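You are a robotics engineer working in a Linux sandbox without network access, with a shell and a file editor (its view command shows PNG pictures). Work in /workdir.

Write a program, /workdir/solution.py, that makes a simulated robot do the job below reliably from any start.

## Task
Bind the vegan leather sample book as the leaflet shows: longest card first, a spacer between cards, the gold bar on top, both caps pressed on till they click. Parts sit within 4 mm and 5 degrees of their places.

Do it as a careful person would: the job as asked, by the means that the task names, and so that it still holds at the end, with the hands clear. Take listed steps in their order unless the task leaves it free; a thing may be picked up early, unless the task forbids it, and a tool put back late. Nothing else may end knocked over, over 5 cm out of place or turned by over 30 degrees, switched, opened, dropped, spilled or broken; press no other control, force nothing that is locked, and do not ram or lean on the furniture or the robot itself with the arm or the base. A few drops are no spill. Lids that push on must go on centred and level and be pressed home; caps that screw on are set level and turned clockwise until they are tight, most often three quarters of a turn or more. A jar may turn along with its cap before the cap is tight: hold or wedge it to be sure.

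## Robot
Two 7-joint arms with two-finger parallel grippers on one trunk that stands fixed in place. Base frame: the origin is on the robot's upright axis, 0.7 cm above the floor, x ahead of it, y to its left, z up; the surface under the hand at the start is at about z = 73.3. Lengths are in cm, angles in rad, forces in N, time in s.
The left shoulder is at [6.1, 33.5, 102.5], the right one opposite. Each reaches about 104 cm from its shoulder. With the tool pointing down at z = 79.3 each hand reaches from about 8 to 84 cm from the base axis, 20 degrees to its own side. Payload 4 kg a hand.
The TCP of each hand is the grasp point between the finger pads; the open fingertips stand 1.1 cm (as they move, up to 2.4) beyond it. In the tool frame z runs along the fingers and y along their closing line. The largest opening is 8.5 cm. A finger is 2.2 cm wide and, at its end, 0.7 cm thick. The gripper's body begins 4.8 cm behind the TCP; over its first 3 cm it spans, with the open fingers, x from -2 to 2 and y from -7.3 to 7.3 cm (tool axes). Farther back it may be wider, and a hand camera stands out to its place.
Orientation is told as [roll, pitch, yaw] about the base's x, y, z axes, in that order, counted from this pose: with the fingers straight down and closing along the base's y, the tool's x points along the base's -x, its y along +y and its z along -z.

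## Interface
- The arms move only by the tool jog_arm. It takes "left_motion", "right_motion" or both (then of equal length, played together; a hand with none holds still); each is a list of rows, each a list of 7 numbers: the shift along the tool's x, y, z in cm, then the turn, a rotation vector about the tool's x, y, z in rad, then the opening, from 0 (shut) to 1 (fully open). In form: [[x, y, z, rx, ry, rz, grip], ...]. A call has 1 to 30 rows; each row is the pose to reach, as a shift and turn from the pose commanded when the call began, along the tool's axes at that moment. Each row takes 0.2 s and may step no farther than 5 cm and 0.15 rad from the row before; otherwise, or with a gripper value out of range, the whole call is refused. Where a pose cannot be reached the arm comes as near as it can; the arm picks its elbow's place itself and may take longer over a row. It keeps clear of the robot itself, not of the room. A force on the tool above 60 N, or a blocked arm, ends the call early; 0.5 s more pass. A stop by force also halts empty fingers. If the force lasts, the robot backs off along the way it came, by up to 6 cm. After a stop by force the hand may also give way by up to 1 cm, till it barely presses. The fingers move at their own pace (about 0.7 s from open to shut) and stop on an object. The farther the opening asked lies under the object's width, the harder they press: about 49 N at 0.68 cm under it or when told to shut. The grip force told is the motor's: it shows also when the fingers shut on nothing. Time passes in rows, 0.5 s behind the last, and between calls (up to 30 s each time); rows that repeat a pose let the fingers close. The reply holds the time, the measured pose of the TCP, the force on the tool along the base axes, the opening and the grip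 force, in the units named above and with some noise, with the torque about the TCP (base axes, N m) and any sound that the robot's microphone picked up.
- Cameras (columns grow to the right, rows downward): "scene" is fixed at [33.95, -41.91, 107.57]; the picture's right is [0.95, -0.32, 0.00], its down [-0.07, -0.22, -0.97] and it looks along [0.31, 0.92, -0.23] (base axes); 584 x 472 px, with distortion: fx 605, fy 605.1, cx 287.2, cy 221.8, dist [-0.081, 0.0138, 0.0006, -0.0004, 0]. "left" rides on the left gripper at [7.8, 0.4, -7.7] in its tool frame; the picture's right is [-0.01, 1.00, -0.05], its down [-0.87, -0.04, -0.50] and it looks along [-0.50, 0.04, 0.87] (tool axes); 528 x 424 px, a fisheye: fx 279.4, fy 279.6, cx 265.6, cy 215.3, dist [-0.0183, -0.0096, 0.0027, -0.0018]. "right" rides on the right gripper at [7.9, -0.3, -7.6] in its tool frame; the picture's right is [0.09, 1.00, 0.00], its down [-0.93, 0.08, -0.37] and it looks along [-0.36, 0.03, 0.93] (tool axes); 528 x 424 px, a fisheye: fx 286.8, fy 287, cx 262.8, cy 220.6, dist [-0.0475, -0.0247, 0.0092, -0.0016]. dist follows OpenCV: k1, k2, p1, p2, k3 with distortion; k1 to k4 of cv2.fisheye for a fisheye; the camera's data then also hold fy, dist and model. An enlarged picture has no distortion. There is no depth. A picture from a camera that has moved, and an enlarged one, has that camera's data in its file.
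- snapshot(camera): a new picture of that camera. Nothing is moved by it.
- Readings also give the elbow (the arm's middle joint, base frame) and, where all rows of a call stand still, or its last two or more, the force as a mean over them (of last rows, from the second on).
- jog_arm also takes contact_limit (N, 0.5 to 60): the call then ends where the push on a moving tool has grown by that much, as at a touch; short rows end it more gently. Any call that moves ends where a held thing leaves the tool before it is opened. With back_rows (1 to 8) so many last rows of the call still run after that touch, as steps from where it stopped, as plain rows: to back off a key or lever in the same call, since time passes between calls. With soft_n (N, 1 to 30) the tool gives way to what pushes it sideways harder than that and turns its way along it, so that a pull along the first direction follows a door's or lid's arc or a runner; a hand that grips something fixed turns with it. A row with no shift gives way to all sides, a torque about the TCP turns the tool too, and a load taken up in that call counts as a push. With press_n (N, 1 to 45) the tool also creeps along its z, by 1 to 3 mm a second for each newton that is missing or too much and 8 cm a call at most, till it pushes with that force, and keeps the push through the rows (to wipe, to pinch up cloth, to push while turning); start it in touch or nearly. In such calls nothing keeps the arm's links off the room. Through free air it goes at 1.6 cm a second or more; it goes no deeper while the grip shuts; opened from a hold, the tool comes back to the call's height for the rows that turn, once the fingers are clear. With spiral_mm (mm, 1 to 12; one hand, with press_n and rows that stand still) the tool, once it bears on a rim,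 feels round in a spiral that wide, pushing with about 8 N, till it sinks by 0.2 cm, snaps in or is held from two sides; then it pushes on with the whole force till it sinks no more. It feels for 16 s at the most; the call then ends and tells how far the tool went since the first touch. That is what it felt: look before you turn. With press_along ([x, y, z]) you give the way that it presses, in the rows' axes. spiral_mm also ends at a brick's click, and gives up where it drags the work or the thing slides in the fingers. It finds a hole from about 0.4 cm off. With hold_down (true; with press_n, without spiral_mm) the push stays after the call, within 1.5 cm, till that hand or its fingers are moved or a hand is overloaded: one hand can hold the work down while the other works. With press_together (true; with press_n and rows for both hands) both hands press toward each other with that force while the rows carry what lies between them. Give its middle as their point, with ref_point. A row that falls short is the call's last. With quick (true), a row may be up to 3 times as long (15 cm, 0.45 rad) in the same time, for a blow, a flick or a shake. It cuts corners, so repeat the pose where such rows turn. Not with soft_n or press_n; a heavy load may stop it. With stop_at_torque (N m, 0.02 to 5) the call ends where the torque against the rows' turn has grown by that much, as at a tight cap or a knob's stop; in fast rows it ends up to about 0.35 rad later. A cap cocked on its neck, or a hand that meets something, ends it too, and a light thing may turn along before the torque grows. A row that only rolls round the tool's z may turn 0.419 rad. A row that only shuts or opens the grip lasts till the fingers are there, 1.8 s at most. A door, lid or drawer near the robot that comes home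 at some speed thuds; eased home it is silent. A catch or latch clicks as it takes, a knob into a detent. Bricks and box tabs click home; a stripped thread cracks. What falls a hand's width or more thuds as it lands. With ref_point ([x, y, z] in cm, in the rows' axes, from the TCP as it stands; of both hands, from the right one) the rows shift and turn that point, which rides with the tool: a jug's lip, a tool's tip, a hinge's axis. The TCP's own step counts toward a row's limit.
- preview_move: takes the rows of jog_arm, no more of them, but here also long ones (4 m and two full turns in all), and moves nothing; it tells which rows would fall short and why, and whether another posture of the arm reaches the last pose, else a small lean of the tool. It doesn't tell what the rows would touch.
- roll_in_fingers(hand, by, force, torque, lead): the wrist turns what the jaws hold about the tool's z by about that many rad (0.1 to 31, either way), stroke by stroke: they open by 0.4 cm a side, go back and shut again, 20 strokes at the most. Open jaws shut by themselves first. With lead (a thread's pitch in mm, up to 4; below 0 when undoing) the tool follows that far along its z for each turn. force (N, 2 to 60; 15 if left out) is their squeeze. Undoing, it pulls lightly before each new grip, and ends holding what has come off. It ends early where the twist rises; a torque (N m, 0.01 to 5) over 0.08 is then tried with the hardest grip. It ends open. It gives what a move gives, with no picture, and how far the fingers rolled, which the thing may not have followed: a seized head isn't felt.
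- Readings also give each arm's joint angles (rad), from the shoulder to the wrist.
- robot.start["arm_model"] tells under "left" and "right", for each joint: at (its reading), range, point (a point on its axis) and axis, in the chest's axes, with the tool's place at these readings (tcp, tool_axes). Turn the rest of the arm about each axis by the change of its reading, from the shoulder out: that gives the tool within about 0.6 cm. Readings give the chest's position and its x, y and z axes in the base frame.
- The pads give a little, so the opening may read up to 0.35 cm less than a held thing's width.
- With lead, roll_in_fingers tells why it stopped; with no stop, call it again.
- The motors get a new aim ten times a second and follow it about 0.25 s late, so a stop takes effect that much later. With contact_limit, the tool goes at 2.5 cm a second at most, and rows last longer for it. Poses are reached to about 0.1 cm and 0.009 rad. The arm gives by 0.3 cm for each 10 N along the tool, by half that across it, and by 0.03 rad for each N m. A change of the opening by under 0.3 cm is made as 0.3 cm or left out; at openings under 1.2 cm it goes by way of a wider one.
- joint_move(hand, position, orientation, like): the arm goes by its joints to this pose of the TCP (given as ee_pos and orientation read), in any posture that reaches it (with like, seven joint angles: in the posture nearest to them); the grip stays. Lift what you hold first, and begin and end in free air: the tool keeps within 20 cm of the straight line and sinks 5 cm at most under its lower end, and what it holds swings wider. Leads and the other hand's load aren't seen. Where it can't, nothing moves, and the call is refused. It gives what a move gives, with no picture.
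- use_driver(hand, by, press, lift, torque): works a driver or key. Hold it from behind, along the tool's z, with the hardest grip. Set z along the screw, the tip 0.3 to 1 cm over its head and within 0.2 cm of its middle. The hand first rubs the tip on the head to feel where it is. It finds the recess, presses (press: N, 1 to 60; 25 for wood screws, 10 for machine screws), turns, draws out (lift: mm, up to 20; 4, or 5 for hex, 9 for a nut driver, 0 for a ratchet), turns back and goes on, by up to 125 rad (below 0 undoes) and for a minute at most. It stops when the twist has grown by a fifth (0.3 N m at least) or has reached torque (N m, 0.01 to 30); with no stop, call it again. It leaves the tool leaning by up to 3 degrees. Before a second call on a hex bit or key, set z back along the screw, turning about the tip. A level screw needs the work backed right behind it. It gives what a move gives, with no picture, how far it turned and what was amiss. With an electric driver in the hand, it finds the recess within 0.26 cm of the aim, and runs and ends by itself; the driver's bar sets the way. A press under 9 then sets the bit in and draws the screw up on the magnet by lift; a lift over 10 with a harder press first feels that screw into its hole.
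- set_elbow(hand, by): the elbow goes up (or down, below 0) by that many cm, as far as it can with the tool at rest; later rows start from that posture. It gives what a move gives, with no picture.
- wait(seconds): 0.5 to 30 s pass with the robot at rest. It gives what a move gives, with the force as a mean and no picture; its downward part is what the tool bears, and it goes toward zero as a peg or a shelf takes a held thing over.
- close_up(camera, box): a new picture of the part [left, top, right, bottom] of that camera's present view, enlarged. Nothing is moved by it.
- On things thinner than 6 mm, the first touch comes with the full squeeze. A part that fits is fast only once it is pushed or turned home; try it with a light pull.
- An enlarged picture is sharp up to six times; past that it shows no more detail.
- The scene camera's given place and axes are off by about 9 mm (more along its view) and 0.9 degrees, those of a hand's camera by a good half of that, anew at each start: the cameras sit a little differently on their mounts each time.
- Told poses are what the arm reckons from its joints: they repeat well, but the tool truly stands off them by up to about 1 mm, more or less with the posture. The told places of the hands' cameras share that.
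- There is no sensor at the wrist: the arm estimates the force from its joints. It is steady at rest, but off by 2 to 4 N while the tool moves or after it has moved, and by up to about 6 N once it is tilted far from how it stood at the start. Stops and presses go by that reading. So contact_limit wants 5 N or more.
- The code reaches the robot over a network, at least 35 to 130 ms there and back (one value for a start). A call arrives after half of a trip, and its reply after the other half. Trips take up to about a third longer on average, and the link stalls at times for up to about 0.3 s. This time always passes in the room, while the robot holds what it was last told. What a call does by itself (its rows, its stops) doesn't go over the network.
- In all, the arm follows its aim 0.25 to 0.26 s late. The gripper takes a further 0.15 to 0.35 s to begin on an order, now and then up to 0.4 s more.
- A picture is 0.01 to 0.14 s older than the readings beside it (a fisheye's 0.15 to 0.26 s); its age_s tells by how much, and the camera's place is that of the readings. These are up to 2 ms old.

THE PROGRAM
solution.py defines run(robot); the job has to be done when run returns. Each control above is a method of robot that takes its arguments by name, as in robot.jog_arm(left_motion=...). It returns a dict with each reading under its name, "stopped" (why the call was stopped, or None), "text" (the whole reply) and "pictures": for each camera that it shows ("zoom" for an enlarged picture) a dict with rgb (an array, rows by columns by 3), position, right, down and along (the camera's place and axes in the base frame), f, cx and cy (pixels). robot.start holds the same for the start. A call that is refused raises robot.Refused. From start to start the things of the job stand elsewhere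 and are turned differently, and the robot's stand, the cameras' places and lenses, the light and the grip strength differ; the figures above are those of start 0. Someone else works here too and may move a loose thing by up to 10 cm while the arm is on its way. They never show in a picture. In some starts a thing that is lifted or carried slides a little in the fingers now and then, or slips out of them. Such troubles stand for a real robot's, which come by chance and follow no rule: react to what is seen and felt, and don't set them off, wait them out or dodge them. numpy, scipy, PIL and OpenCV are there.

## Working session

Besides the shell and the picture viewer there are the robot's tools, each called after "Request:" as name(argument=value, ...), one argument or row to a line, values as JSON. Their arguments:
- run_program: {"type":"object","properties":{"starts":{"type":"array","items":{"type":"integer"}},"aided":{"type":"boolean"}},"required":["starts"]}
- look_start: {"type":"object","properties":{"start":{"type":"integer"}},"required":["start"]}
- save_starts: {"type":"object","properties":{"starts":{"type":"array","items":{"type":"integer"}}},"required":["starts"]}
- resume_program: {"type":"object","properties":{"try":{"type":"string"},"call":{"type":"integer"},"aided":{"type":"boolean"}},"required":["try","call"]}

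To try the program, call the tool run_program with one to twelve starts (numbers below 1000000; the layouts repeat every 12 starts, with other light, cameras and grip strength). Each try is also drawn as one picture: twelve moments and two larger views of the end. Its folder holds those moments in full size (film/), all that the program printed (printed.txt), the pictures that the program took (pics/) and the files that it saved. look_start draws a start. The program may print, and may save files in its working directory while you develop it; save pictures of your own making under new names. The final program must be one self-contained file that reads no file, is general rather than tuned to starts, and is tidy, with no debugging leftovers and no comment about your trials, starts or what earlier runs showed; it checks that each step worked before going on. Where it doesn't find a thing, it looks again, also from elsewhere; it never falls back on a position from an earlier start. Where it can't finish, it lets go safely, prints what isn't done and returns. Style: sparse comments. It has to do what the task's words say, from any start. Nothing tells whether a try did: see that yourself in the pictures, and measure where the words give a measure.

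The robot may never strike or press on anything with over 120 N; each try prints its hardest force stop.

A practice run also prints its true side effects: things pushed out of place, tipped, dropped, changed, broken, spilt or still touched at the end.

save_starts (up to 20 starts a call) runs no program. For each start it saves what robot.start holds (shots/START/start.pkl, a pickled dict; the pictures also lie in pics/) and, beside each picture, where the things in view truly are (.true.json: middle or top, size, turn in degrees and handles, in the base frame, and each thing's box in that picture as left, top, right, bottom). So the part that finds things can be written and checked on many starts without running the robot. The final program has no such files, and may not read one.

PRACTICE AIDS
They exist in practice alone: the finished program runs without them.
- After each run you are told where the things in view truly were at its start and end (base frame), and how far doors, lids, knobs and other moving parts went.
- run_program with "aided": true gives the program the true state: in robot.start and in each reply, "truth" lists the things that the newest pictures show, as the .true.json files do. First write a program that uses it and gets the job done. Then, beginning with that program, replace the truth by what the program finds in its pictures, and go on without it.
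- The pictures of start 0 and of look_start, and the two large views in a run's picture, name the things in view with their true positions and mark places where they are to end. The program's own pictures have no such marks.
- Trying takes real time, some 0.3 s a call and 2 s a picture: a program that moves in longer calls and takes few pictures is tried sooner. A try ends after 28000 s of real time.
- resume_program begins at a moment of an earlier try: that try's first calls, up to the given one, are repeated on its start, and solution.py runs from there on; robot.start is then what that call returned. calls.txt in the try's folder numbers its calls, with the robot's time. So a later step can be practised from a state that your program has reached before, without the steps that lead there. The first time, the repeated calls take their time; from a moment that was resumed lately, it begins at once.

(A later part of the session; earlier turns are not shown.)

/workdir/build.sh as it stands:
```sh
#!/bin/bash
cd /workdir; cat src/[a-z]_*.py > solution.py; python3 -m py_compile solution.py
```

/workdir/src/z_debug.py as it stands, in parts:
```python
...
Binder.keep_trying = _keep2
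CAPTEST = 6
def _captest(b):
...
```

```bash
cd /workdir && cat src/d_hand.py src/e_bench.py
```

```text
# ---------------------------------------------------------------- the hand

def leaning(heading, lean):
    """The tool's axes with the fingers and the camera pointing toward this heading."""
    return yawed(heading) @ turn([0, -lean, 0]) @ yawed(np.pi) @ FINGERS_DOWN


def twist(R):
    return Rotation.from_matrix(R).as_rotvec()


def pose_in(reply, side):
    R = Rotation.from_euler("xyz", reply[side + "_orientation"]).as_matrix() @ FINGERS_DOWN
    return np.array(reply[side + "_ee_pos"], float), R


class Arm:
    """The left arm's chain of joints."""

    def __init__(self, start):
        self.model = {k: np.array(v, float) for k, v in start["arm_model"]["left"].items()}
        self.chest_p, self.chest_R = np.array(start["chest position"]), np.array(start["chest axes"]).T
        self.shoulder = self.chest_p + self.chest_R @ self.model["point"][1]

    def pose(self, angles):
        m = self.model
        turns = Rotation.from_rotvec(m["axis"] * (angles - m["at"])[:, None]).as_matrix()
        p, R = m["tcp"], m["tool_axes"].T
        for point, T in zip(m["point"][::-1], turns[::-1]):
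            p, R = point + T @ (p - point), T @ R
        return self.chest_p + self.chest_R @ p, self.chest_R @ R

    def bearing(self, p):
        out = p - self.shoulder
        return float(np.arctan2(out[1], out[0]))

    def solve(self, p, R):
        """Joint angles with the elbow up and the wrist unwound, or None if out of reach."""
        bearing, heading = self.bearing(p), np.arctan2(R[0, 1], -R[1, 1])
        low, high = self.model["range"].T + [[0.08], [-0.08]]
        seed = np.clip([-bearing, 0.7, 0, 1.5, 0, 0.5, wrap(bearing - heading)], low + 0.01, high - 0.01)

        def misses(angles):
            q, S = self.pose(angles)
            return np.concatenate([q - p, 30 * twist(S @ R.T), [0.1 * angles[2], 0.07 * angles[4]]])

        result = least_squares(misses, seed, bounds=(low, high), max_nfev=60)
        return result.x if norm(result.fun[:6]) < 0.1 else None


class Hand:
    def __init__(self, robot):
        self.robot, self.arm = robot, Arm(robot.start)
        self.mount = np.zeros(6)
        self.asked, self.clicked = FULL_OPENING, False
        self.read(robot.start)
        self.aim_p, self.aim_R = self.p, self.R
        self.settled = True
        self.lens = robot.start["pictures"]["left"]
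        self.lens_p = self.R.T @ (self.lens["position"] - self.p)
        self.lens_R = self.R.T @ np.column_stack([self.lens[k] for k in ("right", "down", "along")])

    def read(self, reply):
        self.p, self.R = pose_in(reply, "left")
        self.opening, self.squeeze = reply["left_grip_width"], reply["left_gripper_force"]
        self.angles = np.array(reply["left_joint angles"])
        self.stopped = reply.get("stopped")
        self.clicked |= bool(re.search(r"heard:.*(snap|click)", reply.get("text", "")))

    def arrived(self, reply, p, R):
        """Rows count from the commanded pose, which after a stop is the measured one."""
        self.read(reply)
        self.settled = False
        self.aim_p, self.aim_R = (self.p, self.R) if self.stopped else (p, R)

    def way_to(self, p, R):
        return np.concatenate([self.aim_R.T @ (p - self.aim_p), twist(self.aim_R.T @ R)])

    def play(self, ways, p, R, **options):
        rows = [[*map(float, way), self.asked / FULL_OPENING] for way in ways]
        self.arrived(self.robot.jog_arm(left_motion=rows, **options), p, R)

    def jog(self, p, R=None, step=2.0, rest=0, **options):
        """A straight move; tells whether it ran to its end."""
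        R = self.aim_R if R is None else R
        way = self.way_to(p, R)
        count = int(np.clip(np.ceil(max(norm(way[:3]) / step, norm(way[3:]) / 0.1)), 1, 30 - rest))
        self.play([way * min(k / count, 1) for k in range(1, count + rest + 1)], p, R, **options)
        return not self.stopped

    def lower(self, p, step):
        """Goes down gently; tells how far short of p the hand was held up."""
        self.jog(p, step=step, contact_limit=7)
        return self.p[2] - p[2]

    def rise(self, z):
        for _ in range(3):
            if self.p[2] > z - 0.4:
                return
            self.jog(np.append(self.p[:2], z), step=1.2)
            if self.p[2] < z - 0.4:
                self.aim_p = self.p

    def loaded(self, p, R, force):
        """The aim that pushes straight down at this pose: the arm gives way about its shoulder."""
        lever = p - self.arm.shoulder
        bend = turn(np.cross(UP, lever) * force / SHOULDER_STIFFNESS)
        return self.arm.shoulder + bend @ lever, bend @ R

    def press(self, force):
        """A short push on what the hand touches."""
        p, R = np.append(self.aim_p[:2], self.p[2] - 0.1), self.aim_R
        ways = [self.way_to(*self.loaded(p, R, force * share)) for share in (0.3, 0.6, 1, 1, 0.6, 0.2, 0)]
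        self.play(ways, p, R)

    def set_opening(self, opening):
        self.asked = float(np.clip(opening, 0, FULL_OPENING))
        self.jog(self.aim_p, rest=2)

    def travel(self, p, R, splits=3):
        """A move by the joints, in hops short enough to stay near the straight line."""
        goal = self.arm.solve(p, R)
        if goal is None:
            raise Trouble("a pose is out of reach")
        shares = np.linspace(0, 1, 7)[:, None]
        path = np.array([self.arm.pose(self.angles + t * (goal - self.angles))[0] for t in shares])
        stray = path - (path[0] + shares * (path[-1] - path[0]))
        halfway = (self.p + p) / 2, turn(twist(R @ self.R.T) / 2) @ self.R
        if splits and (stray[:, 2].min() < -0.6 or abs(stray).max() > 2) and self.reaches(*halfway):
            return self.travel(*halfway, splits - 1) and self.travel(p, R, splits - 1)
        orientation = Rotation.from_matrix(R @ FINGERS_DOWN).as_euler("xyz")
        try:
            reply = self.robot.joint_move(hand="left", position=p.tolist(),
                                          orientation=orientation.tolist(), like=goal.tolist())
        except self.robot.Refused:
            return self.jog(p, R)
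        self.arrived(reply, p, R)
        return not self.stopped

    def holds(self):
        return self.squeeze > 0.8 and self.opening > 0.8

    def reaches(self, p, R):
        return self.arm.solve(p, R) is not None

    def settle(self):
        if not self.settled:
            self.read(self.robot.wait(seconds=0.5))
            self.settled = True

    def look(self, middle, half):
        """An enlarged picture of a level disc."""
        self.settle()
        ring = middle + circle(0, half)[:, :3]
        q = (((ring - self.p) @ self.R - self.lens_p) @ self.lens_R - self.mount[3:]) @ turn(self.mount[:3])
        off = np.hypot(q[:, :1], q[:, 1:2]) + 1e-9
        uv = [self.lens["cx"], self.lens["cy"]] + self.lens["f"] * np.arctan2(off, q[:, 2:]) * q[:, :2] / off
        size = np.array(self.lens["rgb"].shape[1::-1])
        low = np.clip(uv.min(0), 0, size - 40)
        high = np.clip(uv.max(0), low + 40, size)
        reply = self.robot.close_up(camera="left", box=[int(v) for v in (*low, *high)])
        return View(reply["pictures"]["zoom"], self.p, self.R, self.opening, self.mount)


# ---------------------------------------------------------------- the bench

TABLE_GRID = np.stack(np.meshgrid(np.arange(25, 105, 0.35), np.arange(-5, 95, 0.35), [0.0]), -1)[:, :, 0]


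class Bench:
    """What is known of the things on the table, and the looks that tell it."""

    def __init__(self, hand):
        self.hand = hand
        self.scale, self.table_z, self.tray_z = 1.0, TABLE_ABOUT, TABLE_ABOUT + TRAY_HEIGHT
        self.white = self.table_hue = self.posts = None
        self.parts, self.bound, self.capped = [], [], 0
        self.rested, self.bare = [], np.zeros(TABLE_GRID.shape[:2], bool)
        self.lean = LEAN

    def aloft(self, p):
        return np.append(p[:2], self.posts.p[2] + ALOFT + (0.9 if self.capped else 0))

    def can_get_down_to(self, p, R):
        return self.hand.reaches(p, R) and self.hand.reaches(self.aloft(p), R)

    def lean_for(self, shift):
        """A lean at which the hand could work at the posts if they were shifted so, or None."""
        if len(self.bound) == len(ORDER):
            return LEAN
        spots = [self.aloft(self.posts.at([-back, 0, 0])) + shift for back in (0.5, 10)]
        return next((lean for lean in (LEAN, LEAN * 2 / 3)
                     if all(self.hand.reaches(p, leaning(self.posts.yaw, lean)) for p in spots)), None)

    def on_posts(self, part, below):
        """The part as it lies on the posts, on top of those below."""
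        height = sum(THICK[p.kind] for p in [*below, part])
        return replace(part, p=self.posts.at([0, 0, height - POST_HEIGHT]), R=self.posts.R)

    def obstacles(self):
        """Points on the posts, the base and what is bound so far."""
        base = lattice(POST_INSET - BASE_LENGTH, POST_INSET, BASE_WIDTH / 2) - POST_HEIGHT * UP
        shafts = [HOLES - down * UP for down in np.arange(-0.7 * bool(self.capped), POST_HEIGHT, 0.5)]
        book = [footprint(self.on_posts(part, self.bound[:k])) for k, part in enumerate(self.bound)]
        return np.vstack([self.posts.at(np.vstack([base, base - UP, *shafts])), *book])

    def surfaces(self):
        return np.vstack([self.obstacles(), *map(footprint, self.parts)])

    def trays(self):
        """Points on the parts' rests, and on whatever else has never looked like bare table."""
        return np.vstack([TABLE_GRID[~self.bare] + (self.table_z + TRAY_BOARD) * UP, *map(rest_under, self.rested)])

    def note_bare_table(self, views):
        for view in views:
            colours, clear = view.pixels(view.project(TABLE_GRID + self.table_z * UP))
            self.bare |= clear & (np.linalg.norm(hue(colours) - self.table_hue, axis=2) < 0.16)

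    def homes_for(self, part):
        """The part as it could lie on the cards' empty rests."""
        taken = cKDTree(self.surfaces()[:, :2])
        homes = []
        for card in (p for p in self.rested if p.kind == "card" and length_of(p) >= length_of(part)):
            p = card.at([(length_of(part) - length_of(card)) / 2, 0, THICK[part.kind] - THICK["card"]])
            homes.append(replace(part, p=p, R=yawed(card.yaw)))
        homes = [home for home in homes if taken.query(footprint(home)[:, :2])[0].min() > 1]
        return sorted(homes, key=lambda home: norm(home.p - part.p))

    def overviews(self):
        """Pictures of the whole table, each time from other places."""
        for ahead, left in ((0, 0), (-6, 8), (4, -8)):
            views = []
            for y in (20, 45, 70)[::1 if self.hand.p[1] < 45 else -1]:
                p, R = np.array([60 + ahead, y + left, self.table_z + 33]), leaning(0, 0.26)
                if self.hand.reaches(p, R):
                    self.hand.travel(p, R)
                    views += [self.hand.look(np.array([x, y, self.tray_z]), 19) for x in (54, 77)]
            yield views

    def look_from(self, p, place, half):
        """Yields a picture of the place if the hand can get to p."""
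        for lean in LEAN * np.array([1, 0.65, 0.3, 1.5]):
            R = leaning(self.hand.arm.bearing(place), lean)
            if self.hand.reaches(p, R):
                self.hand.travel(p, R)
                yield self.hand.look(place, half)
                return

    def views_of(self, place, aside, half):
        """Pictures of a place from both sides, from higher up the wider they are."""
        facing = yawed(self.hand.arm.bearing(place))
        spots = [self.aloft(place) + facing @ [-7, side, max(half - 12, 0)] for side in (-aside, aside)]
        return [view for p in spots for view in self.look_from(p, place, half)]

    def searches(self, place):
        """Pictures about a place, then of the whole table."""
        yield self.views_of(np.append(place[:2], self.tray_z), 9, 19)
        yield from self.overviews()

    def side_views(self, place, half):
        for back, side in ((6, -4), (6, 4), (12, 0)):
            p = place + yawed(self.hand.arm.bearing(place)) @ [-back, side, ALOFT]
            yield from self.look_from(self.aloft(p) if self.posts else p, place, half)

    def strips_in(self, view):
        return find_strips(view, view.middle(self.tray_z), 20, np.linspace(0.84, 1.2, 6))

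    def spacers_among(self, view, strips):
        return [s for s in strips if s.quality > 0.85 and self.is_dark(face_colour(view, s))]

    def learn_colours(self, views):
        """Takes white from the cards' tabs; gives the thickest cluster of spacers, with its view."""
        seen = [(view, self.strips_in(view)) for view in views]
        tabs = [face_colour(view, s) for view, strips in seen for s in strips if as_card(view, s)]
        if len(tabs) < 3:
            return None, []
        self.white = np.median(sorted(tabs, key=lambda c: -c[2])[:7], axis=0)
        self.table_hue = commonest_hue(np.vstack([view.image[view.clear > 0][::15] for view in views[::2]]))
        clusters = [(view, self.spacers_among(view, [t for t in strips if norm(t.p - s.p) < 12.5]))
                    for view, strips in seen for s in strips]
        return max(clusters, key=lambda c: len(c[1]))

    def get_acquainted(self):
        """Looks over the table, then at the spacers from all sides to calibrate the camera."""
        hand = self.hand
        for views in self.overviews():
            first, cluster = self.learn_colours(views)
            if len(cluster) > 2:
                break
        else:
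            raise Trouble("the parts were not found")
        middle = np.mean([s.p for s in cluster], axis=0)
        around, sightings = [first], [cluster]
        for heading, lean, height in ((0, 0.1, 14), (1.3, 0.78, 11), (0, 0.5, 9), (-1.3, 0.78, 11), (-1.9, 0.18, 14)):
            R = leaning(heading, lean)
            p = middle + height * UP - 5 * R[:, 2] * [1, 1, 0]
            if hand.reaches(p, R):
                hand.travel(p, R)
                around.append(hand.look(middle, 11))
                sightings.append(self.spacers_among(around[-1], self.strips_in(around[-1])))
        hand.mount, self.scale, places = calibrate(around, sightings, hand.mount, self.scale)
        log("cal", hand.mount, self.scale, [len(s) for s in sightings], len(places))
        if len(places) < 3:
            raise Trouble("the camera could not be calibrated")
        self.tray_z = float(np.median(places, axis=0)[2])
        self.table_z = self.tray_z - TRAY_HEIGHT * self.scale
        for view in views:
            view.set_mount(hand.mount)
        self.find_base(chain([views], self.overviews()))
        self.take_stock(views)

    def is_dark(self, colour):
        return colour.mean() < 0.56 * self.white.mean()

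    def is_gold(self, colour):
        colour = colour / self.white
        return colour[2] / colour[:2].mean() < 0.55 + 0.28 * colour.mean()

    def kind_by(self, colour):
        return "bar" if self.is_gold(colour) else "spacer" if self.is_dark(colour) else "card"

    def known_as(self, strip):
        """A strip that glare hides is taken for the part that was seen lying just so."""
        return [replace(way, kind=part.kind, rank=part.rank)
                for part in self.parts for way in (strip, strip.reversed())
                if norm((part.p - way.p)[:2]) < 1 and abs(wrap(part.yaw - way.yaw)) < 0.1]

    def true_to_scale(self, view, part):
        """The part moved along the line of sight till it has the kit's scale."""
        return replace(part, p=view.p + (part.p - view.p) * self.scale / part.scale, scale=self.scale)

    def is_on_paper(self, view, part):
        around = colours_along(view, part, RIM, 4)
        light = around[around.mean(1) > 0.6 * self.white.mean()]
        return share_of(light, hue(self.white), 0.1) * len(light) > 0.3 * len(around)

    def is_loose(self, view, part):
        """Whether it lies about, and is neither on the posts nor drawn on the leaflet."""
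        axes = self.posts.at(HOLES) if part.kind == "cap" else [self.posts.p]
        seen_at = view.slid_to(part.p, self.posts.p[2]) if part.kind == "cap" else part.p
        bound = any(norm((seen_at - axis)[:2]) < 0.6 for axis in axes)
        return not bound and not self.is_on_paper(view, part) and part.p[2] > self.table_z - 0.8

    def parts_in(self, view, middle, half):
        heights = np.linspace(self.table_z + 0.3, max(self.tray_z, middle[2]), 4)
        sizes = (view.p[2] - middle[2]) / (view.p[2] - heights)
        parts = []
        for strip in find_strips(view, middle, half, self.scale * np.unique(np.round(sizes / 0.03) * 0.03)):
            colour = face_colour(view, strip)
            strip = self.true_to_scale(view, strip)
            card = None if self.is_dark(colour * 1.3) else as_card(view, strip)
            if card:
                parts.append(self.true_to_scale(view, card))
            elif strip.quality > 0.85 and self.kind_by(colour) != "card":
                parts.append(replace(strip, kind=self.kind_by(colour)))
            else:
                parts += self.known_as(strip)
        middle = view.slid_to(middle, self.table_z + THICK["cap"] * self.scale)
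        parts += find_caps(view, middle, half, self.scale, self.white, self.table_hue)
        return [part for part in parts if self.is_loose(view, part)]

    def forget(self, place):
        self.parts = [part for part in self.parts if norm((part.p - place)[:2]) > 1.4]

    def remember(self, seen):
        for part in seen:
            self.forget(part.p)
        self.parts += best_apart(seen, 1.4)

    def take_stock(self, views):
        seen = [(view, part) for view in views for part in self.parts_in(view, view.middle(self.tray_z), 24)]
        self.remember([part for _, part in seen])
        self.note_bare_table(views)
        if not self.rested:
            level = self.tray_z - THICK["spacer"]
            self.rested = best_apart([replace(part, p=view.slid_to(part.p, level + THICK[part.kind]))
                                      for view, part in seen if part.kind != "cap"], 1.4)
        for p in self.parts: log("stock", p)

    def find_base(self, searches):
        z = self.table_z + BASE_HEIGHT * self.scale
        for views in searches:
            boards = [board for view in views for board in
                      find_boards(view, view.middle(z), 26, self.scale, self.white, self.table_hue)]
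            log("boards", *boards)
            for board in best_apart(boards, 2)[:2]:
                if board.quality < 0.6 * max(b.quality for b in boards):
                    break
                ahead = self.posts.R[:, 0] if self.posts else [1, 0, 0]
                for way in sorted((board, board.reversed()), key=lambda b: -b.R[:, 0] @ ahead):
                    if self.measure_posts(replace(way, p=way.at([BASE_LENGTH / 2 - POST_INSET, 0, POST_HEIGHT]))):
                        return
        raise Trouble("the base was not found")

    def measure_posts(self, about):
        """Sights the posts' tips from two sides."""
        sightings = ((view, find_tips(view, about, 1.3, self.capped)) for view in self.side_views(about.p, 3.5))
        sightings = list(islice(((view, tips) for view, tips in sightings if tips), 2))
        if len(sightings) < 2:
            return False
        views, sighted = zip(*sightings)
        rays = [tips.p - view.p for view, tips in zip(views, sighted)]
        shares = np.linalg.lstsq(np.column_stack([rays[0], -rays[1]]), views[1].p - views[0].p, rcond=None)[0]
        tips = replace(sighted[0], p=views[0].p + shares[0] * rays[0])
        tips = fit(views, tips, free_tips(self.capped), rise=0.5, reaches=FINE)
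        log("posts", about, tips, tips.p[2] - (BASE_HEIGHT + POST_HEIGHT) * self.scale)
        if tips.quality < 0.5 or abs(tips.p[2] - about.p[2]) > 0.8:
            return False
        self.posts = tips
        self.table_z = tips.p[2] - (BASE_HEIGHT + POST_HEIGHT) * self.scale
        return True

    def find_stray(self, views, kind, rank):
        """A part that is in none of the known places, measured from two sides."""
        def may_be(view, guess):
            colour = view.colour(guess, np.linspace(-0.5, 0.5, 5), np.linspace(-1, 1, 9))
            known = any(norm(view.slid_to(part.p, guess.p[2]) - guess.p) < 0.6 for part in self.parts)
            return self.kind_by(colour) == kind and not known and not self.is_on_paper(view, guess)

        like = Part(kind, UP, np.eye(3), self.scale, rank=rank)
        guesses = [guess for view in views for guess in find_fallen([view], like, view.middle(self.tray_z), 20, may_be)
                   if self.table_z - 2.5 < guess.p[2] < self.posts.p[2] + 3]
        for guess in best_apart(guesses, 2)[:2]:
            pair = self.views_of(footprint(guess).mean(0), 5, length_of(guess) / 2 + 4)
            self.note_bare_table(views + pair)
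            for part in find_fallen(pair, like, guess.p, 6, may_be) if len(pair) == 2 else []:
                if part.p[2] > self.table_z - 0.5 and part.quality > 0.78:
                    roll = np.arctan2(part.R[2, 0], part.R[2, 2])
                    unsure = kind != "card" and abs(roll) < 0.22
                    return replace(part, R=part.R @ turn([0, roll * unsure, 0]))
        return None

    def find_stray_cap(self, views):
        """A loose cap, standing or toppled, as seen from straight above."""
        def roundish(view, middle, half):
            caps = find_caps(view, middle, half, self.scale, self.white, self.table_hue, 0.45)
            return best_apart([cap for cap in caps if self.is_loose(view, cap)], 1.5)

        z = self.table_z + CAP_RADIUS * self.scale
        self.note_bare_table(views)
        for guess in best_apart([cap for view in views for cap in roundish(view, view.middle(z), 22)], 1.5)[:3]:
            above = self.aloft(guess.p) + yawed(self.hand.arm.bearing(guess.p)) @ [-3, 0, 0]
            for view in self.look_from(above, guess.p, 6):
                for cap in roundish(view, guess.p, 3)[:1]:
                    cap = as_toppled(view, cap) or cap
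                    if cap.quality > 0.75:
                        return cap
        return None

    def open_spots(self):
        """Places on the bare table near the trays, the roomiest first."""
        spots = TABLE_GRID[::6, ::6].reshape(-1, 3) + self.table_z * UP
        room = cKDTree(np.vstack([self.surfaces(), self.trays()])[:, :2]).query(spots[:, :2])[0]
        off = np.linalg.norm(spots - self.posts.at([-BASE_LENGTH, 0, 0]), axis=1)
        return spots[np.argsort(0.08 * off - np.minimum(room, 4))[:25]]

    def lies_ready(self, part):
        """Whether it lies level, with no other part and not the base close under it."""
        under = self.surfaces()
        gaps = cKDTree(under[under[:, 2] > part.p[2] - 1.2, :2].reshape(-1, 2)).query(footprint(part)[:, :2])[0]
        return part.R[2, 2] > np.cos(0.06) and gaps.min() > 0.3

    def around(self, spot):
        points = np.vstack([self.surfaces(), self.trays()])
        return points[np.argsort(np.linalg.norm(points - spot, axis=1))[:12000]]

    def way_out(self, part):
        """A level shift that takes a fallen part away from what stands up beside it."""
        points = footprint(part)
        others = self.around(points.mean(0))
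        higher = others[others[:, 2] > points[:, 2].min() - THICK[part.kind] + 0.2]
        beside = cKDTree(np.vstack([higher, self.posts.p])[:, :2])

        def room(shift):
            return sum(np.minimum(beside.query((points + t * shift)[:, :2])[0], 1.8).mean() for t in (0.3, 0.6, 1))

        return max((2 * yawed(a)[:, 0] for a in np.radians(np.arange(0, 360, 15))), key=room)
```

```bash
cd /workdir && cat src/f_grasp.py; cat tmp/ev.py; cat tmp/lg.sh; cat tmp/mx.py; cat tmp/ed.py
```

```text
# ---------------------------------------------------------------- grasps

@dataclass
class Grasp:
    part: Part
    p: np.ndarray
    R: np.ndarray
    opening: float
    merit: float
    width: float

    def with_part_at(self, part):
        shift = part.R @ self.part.R.T
        return part.p + shift @ (self.p - self.part.p), shift @ self.R


def length_of(part):
    return LENGTHS[part.rank] if part.kind == "card" else STRIP


def width_of(part):
    return part.scale * (2 * CAP_RADIUS if part.kind == "cap" else WIDTH)


def lattice(x0, x1, half):
    xs, ys = (np.linspace(a, b, int((b - a) / 0.35) + 2) for a, b in ((x0, x1), (-half, half)))
    return np.array([(x, y, 0) for x in xs for y in ys])


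def footprint(part):
    """Points all over the part's upper face."""
    if part.kind == "cap":
        return part.at(RIM[:, :3])
    points = lattice(STRIP / 2 - length_of(part), STRIP / 2, WIDTH / 2)
    points[:, 2] = LEATHER * (points[:, 0] < LEATHER_START)
    return part.at(points)


def rest_under(part):
    inset = 0.8 if part.kind == "card" else 0.4
    return part.at(lattice(STRIP / 2 - length_of(part) + inset, STRIP / 2 - inset, 1.5) - THICK[part.kind] * UP)


def heel(opening):
    """The pads' lowest corner in the tool's frame."""
    return np.array([-1.1, 0, finger_reach(opening)])


def clearance(p, R, opening, points):
    """How near the fingers, their links and the gripper's body come to these points."""
    q = (points - p) @ R
    q[:, 1] = abs(q[:, 1])
    w, z = opening / 2, finger_reach(opening)
    boxes = np.array([[(-1.1, w, z - 4), (1.1, w + 1.3, z)], [(-2, 0, -8), (2, w + 3.3, z - 3.9)],
                      [(-4, 0, -30), (10, 6, -7.5)]])
    return min(np.linalg.norm(q - np.clip(q, low, high), axis=1).min() for low, high in boxes)


def grasp_at(bench, part, x):
    """The pads across the part at x, each opened into the middle of the gap beside it."""
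    width = width_of(part)
    corner = part.p + part.R @ [x - 0.35, 0, -THICK[part.kind] * part.scale - 0.35]
    corner[2] = max(corner[2], bench.table_z + (0.15 if part.kind == "cap" else -0.1))
    others = [footprint(other) for other in bench.parts if norm((other.p - part.p)[:2]) > 1.2]
    near = (np.vstack([np.zeros((1, 3)), *others]) - part.p) @ part.R
    ys = near[(abs(near[:, 0] - x - 0.2) < 1.4) & (near[:, 2] > -0.9), 1]
    gaps = np.array([np.min(side * ys[side * ys > 0], initial=9) for side in (1, -1)]) - width / 2
    room = np.clip((gaps - FINGER) / 2, 0.15, 0.5)
    room = np.minimum(room, room.min() + 0.2)
    R = part.R @ leaning(0, LEAN if part.kind == "cap" else bench.lean)
    p = corner + part.R[:, 1] * (room[0] - room[1]) / 2 - R @ heel(width)
    opening = width + room.sum()
    merit = min(gaps.min(), 2) + 3 * min(clearance(p, R, opening, bench.obstacles()), 1.2)
    return Grasp(part, p, R, opening, merit, width)


def grasps_of(bench, part):
    """Ways to take the part, each with what speaks against it."""
    if part.kind == "card":
        end = (STRIP / 2 - length_of(part)) * part.scale
        balance = min(end / 2 + 0.8, -2.2)
        return [(grasp_at(bench, part, x), 0.3 * abs(x - balance))
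                for x in balance + np.arange(-4, 2.1, 1) if end + 1 < x < -2]
    if part.kind == "cap":
        bearing = bench.hand.arm.bearing(part.p)
        return [(grasp_at(bench, replace(part, R=yawed(bearing + a)), 0), 0.2 * abs(a))
                for a in np.radians(np.arange(-90, 91, 15))]
    return [(grasp_at(bench, way, 0), 0.1 * abs(wrap(way.yaw - bench.posts.yaw)))
            for way in (part, part.reversed())]


def best_grasp(bench, parts):
    options = [option for part in parts for option in grasps_of(bench, part)]
    for grasp, _ in sorted(options, key=lambda option: option[1] - option[0].merit):
        if bench.can_get_down_to(grasp.p, grasp.R):
            return grasp
    return None


def holds_on(part):
    """Where a fallen part can be held: the middle between the pads, their heading and the width there."""
    if part.kind == "card":
        middle = (STRIP - length_of(part)) / 2
        return [([middle + x, 0], 0, WIDTH, abs(x)) for x in np.arange(-5, 5.1, 1.25) if abs(x) < 0.5 - middle]
    return [([0, 0], 0, WIDTH, 2)] + [([0, y], np.pi / 2, STRIP, abs(y)) for y in (-2.2, -1.1, 0, 1.1, 2.2)]


def repeats(p, R, tried):
    return sum(norm(p - old.p) < 1 and abs(R[:, 1] @ old.R[:, 1]) > 0.9 for old in tried)


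def rescue_grasp(bench, part, tried):
    """A grasp of a fallen part, unlike those tried, with the tool's pose that lays it on a rest."""
    around, options = bench.around(footprint(part).mean(0)), []
    for (xy, heading, width, off_centre), flip, lean, room in product(
            holds_on(part), (0, np.pi), (-0.25, 0, 0.25, LEAN), (0.5, 1.0)):
        width *= part.scale
        R = part.R @ leaning(heading + flip, lean)
        tips = part.at([*xy, 0.95 * abs(np.sin(lean)) - THICK[part.kind] - 0.2])
        p = tips - R[:, 2] * finger_reach(width)
        deep, shallow = (min(clearance(p + lift * UP, R, opening, around) for opening in (width - 0.2, width + room))
                         for lift in (0, 0.4))
        merit = (3 * (shallow > 0) + 0.6 * (deep > 0.05) + min(shallow, 0.4) + 0.5 * room
                 - 4 * abs(R[2, 1]) - 0.15 * off_centre - 2 * abs(lean) - 2 * repeats(p, R, tried))
        if R[2, 2] < -0.6 and R[2, 0] > -0.45:
            options.append(Grasp(part, p, R, width + room, merit, width))
    homes = bench.homes_for(part)[:2]
    if part.kind != "card":
        homes += [home.reversed() for home in homes]
    for grasp, home in product(sorted(options, key=lambda grasp: -grasp.merit), homes):
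        if bench.can_get_down_to(grasp.p, grasp.R) and bench.can_get_down_to(*grasp.with_part_at(home)):
            return grasp, grasp.with_part_at(home)
    raise Trouble("it fell out of reach")


def righting_grasp(bench, cap, tried):
    """A grasp of a toppled cap, with the tool's pose that stands it up or else lays it ready for that.

    To stand it up, the hand takes it leaning far over the dome and then swings the other way.
    """
    def hold(heading, lean, offset, room):
        R = cap.R @ leaning(heading, lean)
        depth = (width / 2 - 0.1 - abs(np.sin(lean)) * (0.95 - abs(offset))) / np.cos(lean)
        p = cap.p - R @ [offset, 0, finger_reach(width) - depth]
        free = clearance(p, R, width + room, around)
        merit = 3 * (free > 0.05) + min(free, 0.5) + 0.5 * room + 0.5 * abs(np.cos(heading)) + (lean == 1)
        return Grasp(cap, p, R, width + room, merit - 2 * repeats(p, R, tried), width)

    def is_open(p, R):
        return clearance(p, R, width + 1, bench.around(p)) > 0.4 and bench.can_get_down_to(p, R)

    width, around = 2 * CAP_RADIUS * cap.scale, bench.around(cap.p)
    steep = hold(np.pi, 1, -0.5, 0.9)
    others = [hold(heading, lean, offset, room) for heading in np.radians([0, 90, 180, 270]) for room in (0.4, 0.9)
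              for lean, offset in ((0, 0), (0, -0.5), (0, 0.5), (LEAN, -0.5), (-0.4, 0.5))]
    for grasp in sorted([steep, *others], key=lambda grasp: -grasp.merit):
        if not bench.can_get_down_to(grasp.p, grasp.R):
            continue
        for spot, a in product(bench.open_spots(), (0, -0.8, 0.8, -1.6, 1.6)):
            lying = replace(cap, p=spot + width / 2 * UP, R=yawed(bench.hand.arm.bearing(spot) + np.pi + a))
            standing = replace(cap, p=lying.p + 0.3 * UP, R=lying.R @ turn([0, -1.45, 0]))
            poses = [steep.with_part_at(standing)]
            if grasp is not steep:
                poses += [steep.with_part_at(lying), grasp.with_part_at(lying)]
            if all(is_open(*pose) for pose in poses):
                return grasp, poses[-1]
    raise Trouble("it rolled out of reach")


def fingertips_on(bench, spot):
    """The tool's pose that has the pads' heels on this spot and the rest of the hand clear."""
    around, bearing = bench.around(spot), bench.hand.arm.bearing(spot)
    axes = [leaning(bearing + a, lean) for lean in (LEAN, 0.25, 0.8) for a in (0, -0.8, 0.8, -1.6, 1.6)]
    poses = [(spot - R @ heel(0), R) for R in axes]
    for p, R in sorted(poses, key=lambda pose: -min(clearance(pose[0] + 0.4 * UP, pose[1], 0, around), 0.3)):
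        if bench.can_get_down_to(p, R):
            return p, R
    raise Trouble("it is out of reach")
import sys,glob,re
AB={'it slipped out of the fingers':'slip','it was not found':'notfound','the fingers met something':'met','the fingers missed it':'missed','it cannot be taken as it lies':'cannot','it did not stay where it was seen':'notstay'}
for d in sorted(glob.glob('/workdir/runs/%s_start*'%sys.argv[1]),key=lambda d:int(d.split('start')[1])):
    t=open(d+'/printed.txt').read();out=[];cur=last='';n=0
    def add(s):
        global last
        if cur!=last: out.append('|'+cur); last=cur
        out.append(f'{n}:{s}')
    for l in t.splitlines():
        m=re.match(r'  #(\d+)',l)
        if m: n=m.group(1)
        if l.startswith('====='): cur=l[6:].replace(' ','')
        elif l.startswith('TROUBLE'):
            if not out or 'DROP' not in out[-1]: add(AB.get(l[8:],l[8:40]))
        elif l.startswith('STRAY'): add('stray('+','.join(str(round(float(x))) for x in re.search(r'tilt (\S+) (\S+)',l).groups())+')')
        elif l.startswith('rescue'): add('rescue')
        elif l.startswith('NOT'): add('NT')
        elif l.startswith('The book'): out.append('DONE')
        elif l.startswith('DROP'): add(l[:8].replace(' ',''))
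        elif l.startswith(('AGAIN','Traceback','clicked False','Stopped','DRAW','NUDGE')) or 'Error' in l or 'Trouble:' in l or 'REFUSED' in l: add(l[:44].strip())
        elif 'stopped' in l and not (cur.startswith('cap') and 'force' in l): add('STOP'+l.split("stopped")[1].split(":")[-1][4:16])
        if 'heard' in l and m and 'snap' not in l: add(l[l.index("heard")+7:][:8])
    s=' '.join(out); N=int(sys.argv[2]) if len(sys.argv)>2 else 700
    print(d.split('start')[-1],n,s[:N]+(' ...' if len(s)>N else ''))
#!/bin/bash
# lg.sh run from to
awk -v a=$2 -v b=$3 '/^  #[0-9]/{n=substr($1,2)+0} n>=a && n<=b' /workdir/runs/$1/printed.txt | grep -v ' wait .*\]$\| wait .*far: [0-9]*$' | sed 's/q \[[^]]*\]//; s/stops so far: [0-9]*//; s/yaw //g; s/tilt //g; s/; the commanded pose.*//; s/(left hand)//; s/  */ /g' | cut -c1-${4:-170}
import sys,cv2,numpy as np,glob,re
# mx.py runno ncols size start:call[s|l] ...   (nearest picture at or before the call; s = scene, l = left)
n=int(sys.argv[2]); S=int(sys.argv[3]); fs=[]
for a in sys.argv[4:]:
    s,cs=a.split(':'); d='/workdir/runs/%s_start%s'%(sys.argv[1],s)
    files=sorted(glob.glob(d+'/pics/*zoom.png'),key=lambda f:int(f.split('/')[-1].split('_')[0]))
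    calls=re.findall(r'#(\d+) pic (\w+)',open(d+'/printed.txt').read())
    if len(files)!=len(calls): print('mismatch',len(files),len(calls)); files=files[-len(calls):]
    for c in cs.split(','):
        cam=c[-1] if c[-1] in 'sl' else 'l'
        k,f=max((int(k),f) for (k,x),f in zip(calls,files) if x[0]==cam and int(k)<=int(c.rstrip('sl')))
        fs.append(('%s:%d'%(s,k),f))
M=np.zeros((S*((len(fs)+n-1)//n),S*n,3),np.uint8)
for k,(c,f) in enumerate(fs):
    i=cv2.imread(f);s=S/max(i.shape[:2]);i=cv2.resize(i,None,fx=s,fy=s,interpolation=cv2.INTER_AREA)[:S,:S]
    y,x=k//n*S,k%n*S
    M[y:y+i.shape[0],x:x+i.shape[1]]=i
    cv2.putText(M,c,(x+5,y+16),0,0.5,(0,0,255),1)
cv2.imwrite('/workdir/tmp/a.png',M)
def sub(f,a,b,n=1):
    s=open('/workdir/src/'+f).read(); assert s.count(a)>=1,(f,a); open('/workdir/src/'+f,'w').write(s.replace(a,b) if n==0 else s.replace(a,b,n))
def between(f,a,b,new):
    s=open('/workdir/src/'+f).read(); i=s.index(a); j=len(s) if b is None else s.index(b,i+1); open('/workdir/src/'+f,'w').write(s[:i]+new+s[j:])
```

```bash
cd /workdir && sed -i 's/^CAPTEST = 6/CAPTEST = 4/' src/z_debug.py && ./build.sh && cp -r src tmp/src_026b && echo ok
```

```text
ok
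```

Request:
run_program(
  starts=[109,110,111,112],
)

```text
start 109: the program ran to its end; ended at 268 s after 222 calls; force stops 0; side effects: none; picture: runs/027_start109/film.png
truly, at the start (base frame, cm): sample book base middle [76.3, 41.0, 78.1], turned -83.0 degrees; cork sample card middle [71.2, 65.7, 76.6], turned -89.0 degrees; spacer strip middle [54.2, 48.8, 76.5], turned -16.0 degrees; vinyl sample card middle [69.9, 22.0, 76.6], turned -103.0 degrees; spacer strip middle [52.6, 43.6, 76.5], turned -20.0 degrees; pineapple sample card middle [68.4, 13.1, 76.6], turned -103.0 degrees; spacer strip middle [51.0, 39.2, 76.5], turned -34.0 degrees; grape sample card middle [73.3, 56.7, 76.6], turned -89.0 degrees; spacer strip middle [49.6, 34.9, 76.5], turned -2.0 degrees; cactus sample card middle [55.6, 25.3, 76.6], turned -103.0 degrees; spacer strip middle [61.2, 46.4, 76.5], turned 147.0 degrees; mushroom sample card middle [57.8, 65.4, 76.6], turned -89.0 degrees; spacer strip middle [59.5, 42.1, 76.5], turned -14.0 degrees; algae sample card middle [54.8, 16.3, 76.6], turned -103.0 degrees; spacer strip middle [57.6, 36.9, 76.5], turned 172.0 degrees; apple sample card middle [59.2, 56.4, 76.6], turned -89.0 degrees
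truly, at the end (base frame, cm): sample book base middle [76.3, 41.0, 78.1], turned -83.0 degrees; cork sample card middle [71.2, 65.7, 76.6], turned -89.0 degrees; spacer strip middle [54.2, 48.8, 76.5], turned -16.0 degrees; vinyl sample card middle [69.9, 22.0, 76.6], turned -103.0 degrees; spacer strip middle [52.6, 43.6, 76.5], turned -20.0 degrees; pineapple sample card middle [68.4, 13.1, 76.6], turned -103.0 degrees; spacer strip middle [51.0, 39.2, 76.5], turned -34.0 degrees; grape sample card middle [73.3, 56.7, 76.6], turned -89.0 degrees; spacer strip middle [49.6, 34.9, 76.5], turned -2.0 degrees; cactus sample card middle [55.6, 25.3, 76.6], turned -103.0 degrees; spacer strip middle [61.2, 46.4, 76.5], turned 147.0 degrees; mushroom sample card middle [57.8, 65.4, 76.6], turned -89.0 degrees; spacer strip middle [59.5, 42.1, 76.5], turned -14.0 degrees; algae sample card middle [54.8, 16.3, 76.6], turned -103.0 degrees; spacer strip middle [57.6, 36.9, 76.5], turned 172.0 degrees; apple sample card middle [59.2, 56.4, 76.6], turned -89.0 degrees

start 110: the program ran to its end; ended at 341 s after 204 calls; force stops 0; side effects: none; picture: runs/027_start110/film.png
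truly, at the start (base frame, cm): sample book base middle [71.7, 49.5, 77.4], turned -109.0 degrees; cork sample card middle [67.7, 73.0, 75.6], turned -93.0 degrees; spacer strip middle [48.5, 55.5, 75.3], turned -153.0 degrees; vinyl sample card middle [68.8, 31.6, 75.6], turned -84.0 degrees; spacer strip middle [48.6, 49.8, 75.3], turned 164.0 degrees; pineapple sample card middle [70.4, 22.3, 75.6], turned -84.0 degrees; spacer strip middle [48.3, 45.0, 75.3], turned 175.0 degrees; grape sample card middle [69.3, 63.5, 75.6], turned -93.0 degrees; spacer strip middle [48.0, 39.3, 75.3], turned 179.0 degrees; cactus sample card middle [52.1, 29.9, 75.6], turned -84.0 degrees; spacer strip middle [56.2, 55.5, 75.3], turned 171.0 degrees; mushroom sample card middle [52.4, 73.7, 75.6], turned -93.0 degrees; spacer strip middle [56.4, 50.1, 75.3], turned 5.0 degrees; algae sample card middle [54.4, 20.7, 75.6], turned -84.0 degrees; spacer strip middle [56.3, 44.2, 75.3], turned 174.0 degrees; apple sample card middle [53.3, 64.3, 75.6], turned -93.0 degrees
truly, at the end (base frame, cm): sample book base middle [71.7, 49.5, 77.4], turned -109.0 degrees; cork sample card middle [67.7, 73.0, 75.6], turned -93.0 degrees; spacer strip middle [48.5, 55.5, 75.3], turned -153.0 degrees; vinyl sample card middle [68.8, 31.6, 75.6], turned -84.0 degrees; spacer strip middle [48.6, 49.8, 75.3], turned 164.0 degrees; pineapple sample card middle [70.4, 22.3, 75.6], turned -84.0 degrees; spacer strip middle [48.3, 45.0, 75.3], turned 175.0 degrees; grape sample card middle [69.3, 63.5, 75.6], turned -93.0 degrees; spacer strip middle [48.0, 39.3, 75.3], turned 179.0 degrees; cactus sample card middle [52.1, 29.9, 75.6], turned -84.0 degrees; spacer strip middle [56.2, 55.5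, 75.3], turned 171.0 degrees; mushroom sample card middle [52.4, 73.7, 75.6], turned -93.0 degrees; spacer strip middle [56.4, 50.1, 75.3], turned 5.0 degrees; algae sample card middle [54.4, 20.7, 75.6], turned -84.0 degrees; spacer strip middle [56.3, 44.2, 75.3], turned 174.0 degrees; apple sample card middle [53.3, 64.3, 75.6], turned -93.0 degrees

start 111: the program ran to its end; ended at 553 s after 370 calls; force stops 0; side effects: none; picture: runs/027_start111/film.png
truly, at the start (base frame, cm): sample book base middle [69.3, 52.2, 77.5], turned -75.0 degrees; cork sample card middle [55.6, 79.7, 75.9], turned -70.0 degrees; spacer strip middle [47.2, 56.1, 76.0], turned -154.0 degrees; vinyl sample card middle [69.6, 37.0, 75.9], turned -78.0 degrees; spacer strip middle [48.5, 51.6, 76.0], turned -164.0 degrees; pineapple sample card middle [72.1, 28.9, 75.9], turned -78.0 degrees; spacer strip middle [48.7, 46.9, 76.0], turned 7.0 degrees; grape sample card middle [60.5, 72.5, 75.9], turned -70.0 degrees; spacer strip middle [49.0, 42.6, 76.0], turned -4.0 degrees; cactus sample card middle [53.4, 33.6, 75.9], turned -78.0 degrees; spacer strip middle [55.4, 57.0, 76.0], turned 155.0 degrees; mushroom sample card middle [41.4, 74.4, 75.9], turned -70.0 degrees; spacer strip middle [55.4, 53.0, 76.0], turned -22.0 degrees; algae sample card middle [56.5, 25.6, 75.9], turned -78.0 degrees; spacer strip middle [56.3, 48.3, 76.0], turned -16.0 degrees; apple sample card middle [45.6, 67.0, 75.9], turned -70.0 degrees
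truly, at the end (base frame, cm): sample book base middle [69.3, 52.2, 77.5], turned -75.0 degrees; cork sample card middle [55.6, 79.7, 75.9], turned -70.0 degrees; spacer strip middle [47.2, 56.1, 76.0], turned -154.0 degrees; vinyl sample card middle [69.6, 37.0, 75.9], turned -78.0 degrees; spacer strip middle [48.5, 51.6, 76.0], turned -164.0 degrees; pineapple sample card middle [72.1, 28.9, 75.9], turned -78.0 degrees; spacer strip middle [48.7, 46.9, 76.0], turned 7.0 degrees; grape sample card middle [60.5, 72.5, 75.9], turned -69.0 degrees; spacer strip middle [49.0, 42.6, 76.0], turned -4.0 degrees; cactus sample card middle [53.4, 33.6, 75.9], turned -78.0 degrees; spacer strip middle [55.4, 57.0, 76.0], turned 155.0 degrees; mushroom sample card middle [41.4, 74.4, 75.9], turned -70.0 degrees; spacer strip middle [55.4, 53.0, 76.0], turned -22.0 degrees; algae sample card middle [56.5, 25.6, 75.9], turned -78.0 degrees; spacer strip middle [56.3, 48.3, 76.0], turned -16.0 degrees; apple sample card middle [45.6, 67.0, 75.9], turned -70.0 degrees

start 112: the program ran to its end; ended at 267 s after 173 calls; force stops 0; side effects: sb cap1 was dropped, not set down; picture: runs/027_start112/film.png
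truly, at the start (base frame, cm): sample book base middle [81.1, 36.5, 78.3], turned -105.0 degrees; cork sample card middle [83.8, 63.4, 76.3], turned -101.0 degrees; spacer strip middle [55.0, 46.9, 76.2], turned 178.0 degrees; vinyl sample card middle [76.6, 23.3, 76.3], turned -93.0 degrees; spacer strip middle [55.5, 42.3, 76.2], turned 22.0 degrees; pineapple sample card middle [76.9, 14.8, 76.3], turned -93.0 degrees; spacer strip middle [55.5, 37.6, 76.2], turned -7.0 degrees; grape sample card middle [84.1, 54.6, 76.3], turned -101.0 degrees; spacer strip middle [56.0, 32.4, 76.2], turned 177.0 degrees; cactus sample card middle [60.9, 24.2, 76.3], turned -93.0 degrees; spacer strip middle [63.1, 47.9, 76.2], turned 166.0 degrees; mushroom sample card middle [69.6, 66.2, 76.3], turned -101.0 degrees; spacer strip middle [63.0, 42.6, 76.2], turned -179.0 degrees; algae sample card middle [61.7, 15.5, 76.3], turned -93.0 degrees; spacer strip middle [64.0, 38.0, 76.2], turned 12.0 degrees; apple sample card middle [69.2, 57.5, 76.3], turned -101.0 degrees
truly, at the end (base frame, cm): sample book base middle [81.1, 36.5, 78.3], turned -105.0 degrees; cork sample card middle [83.8, 63.4, 76.3], turned -101.0 degrees; spacer strip middle [55.0, 46.9, 76.2], turned 178.0 degrees; vinyl sample card middle [76.7, 22.8, 76.3], turned -97.0 degrees; spacer strip middle [55.5, 42.3, 76.2], turned 22.0 degrees; pineapple sample card middle [76.9, 14.8, 76.3], turned -93.0 degrees; spacer strip middle [55.5, 37.6, 76.2], turned -7.0 degrees; grape sample card middle [84.1, 54.6, 76.3], turned -101.0 degrees; spacer strip middle [56.0, 32.4, 76.2], turned 177.0 degrees; cactus sample card middle [60.9, 24.2, 76.3], turned -93.0 degrees; spacer strip middle [63.1, 47.9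, 76.2], turned 166.0 degrees; mushroom sample card middle [69.6, 66.2, 76.3], turned -101.0 degrees; spacer strip middle [63.0, 42.6, 76.2], turned -179.0 degrees; algae sample card middle [61.7, 15.5, 76.3], turned -93.0 degrees; spacer strip middle [64.0, 38.0, 76.2], turned 12.0 degrees; apple sample card middle [69.2, 57.5, 76.3], turned -101.0 degrees
```

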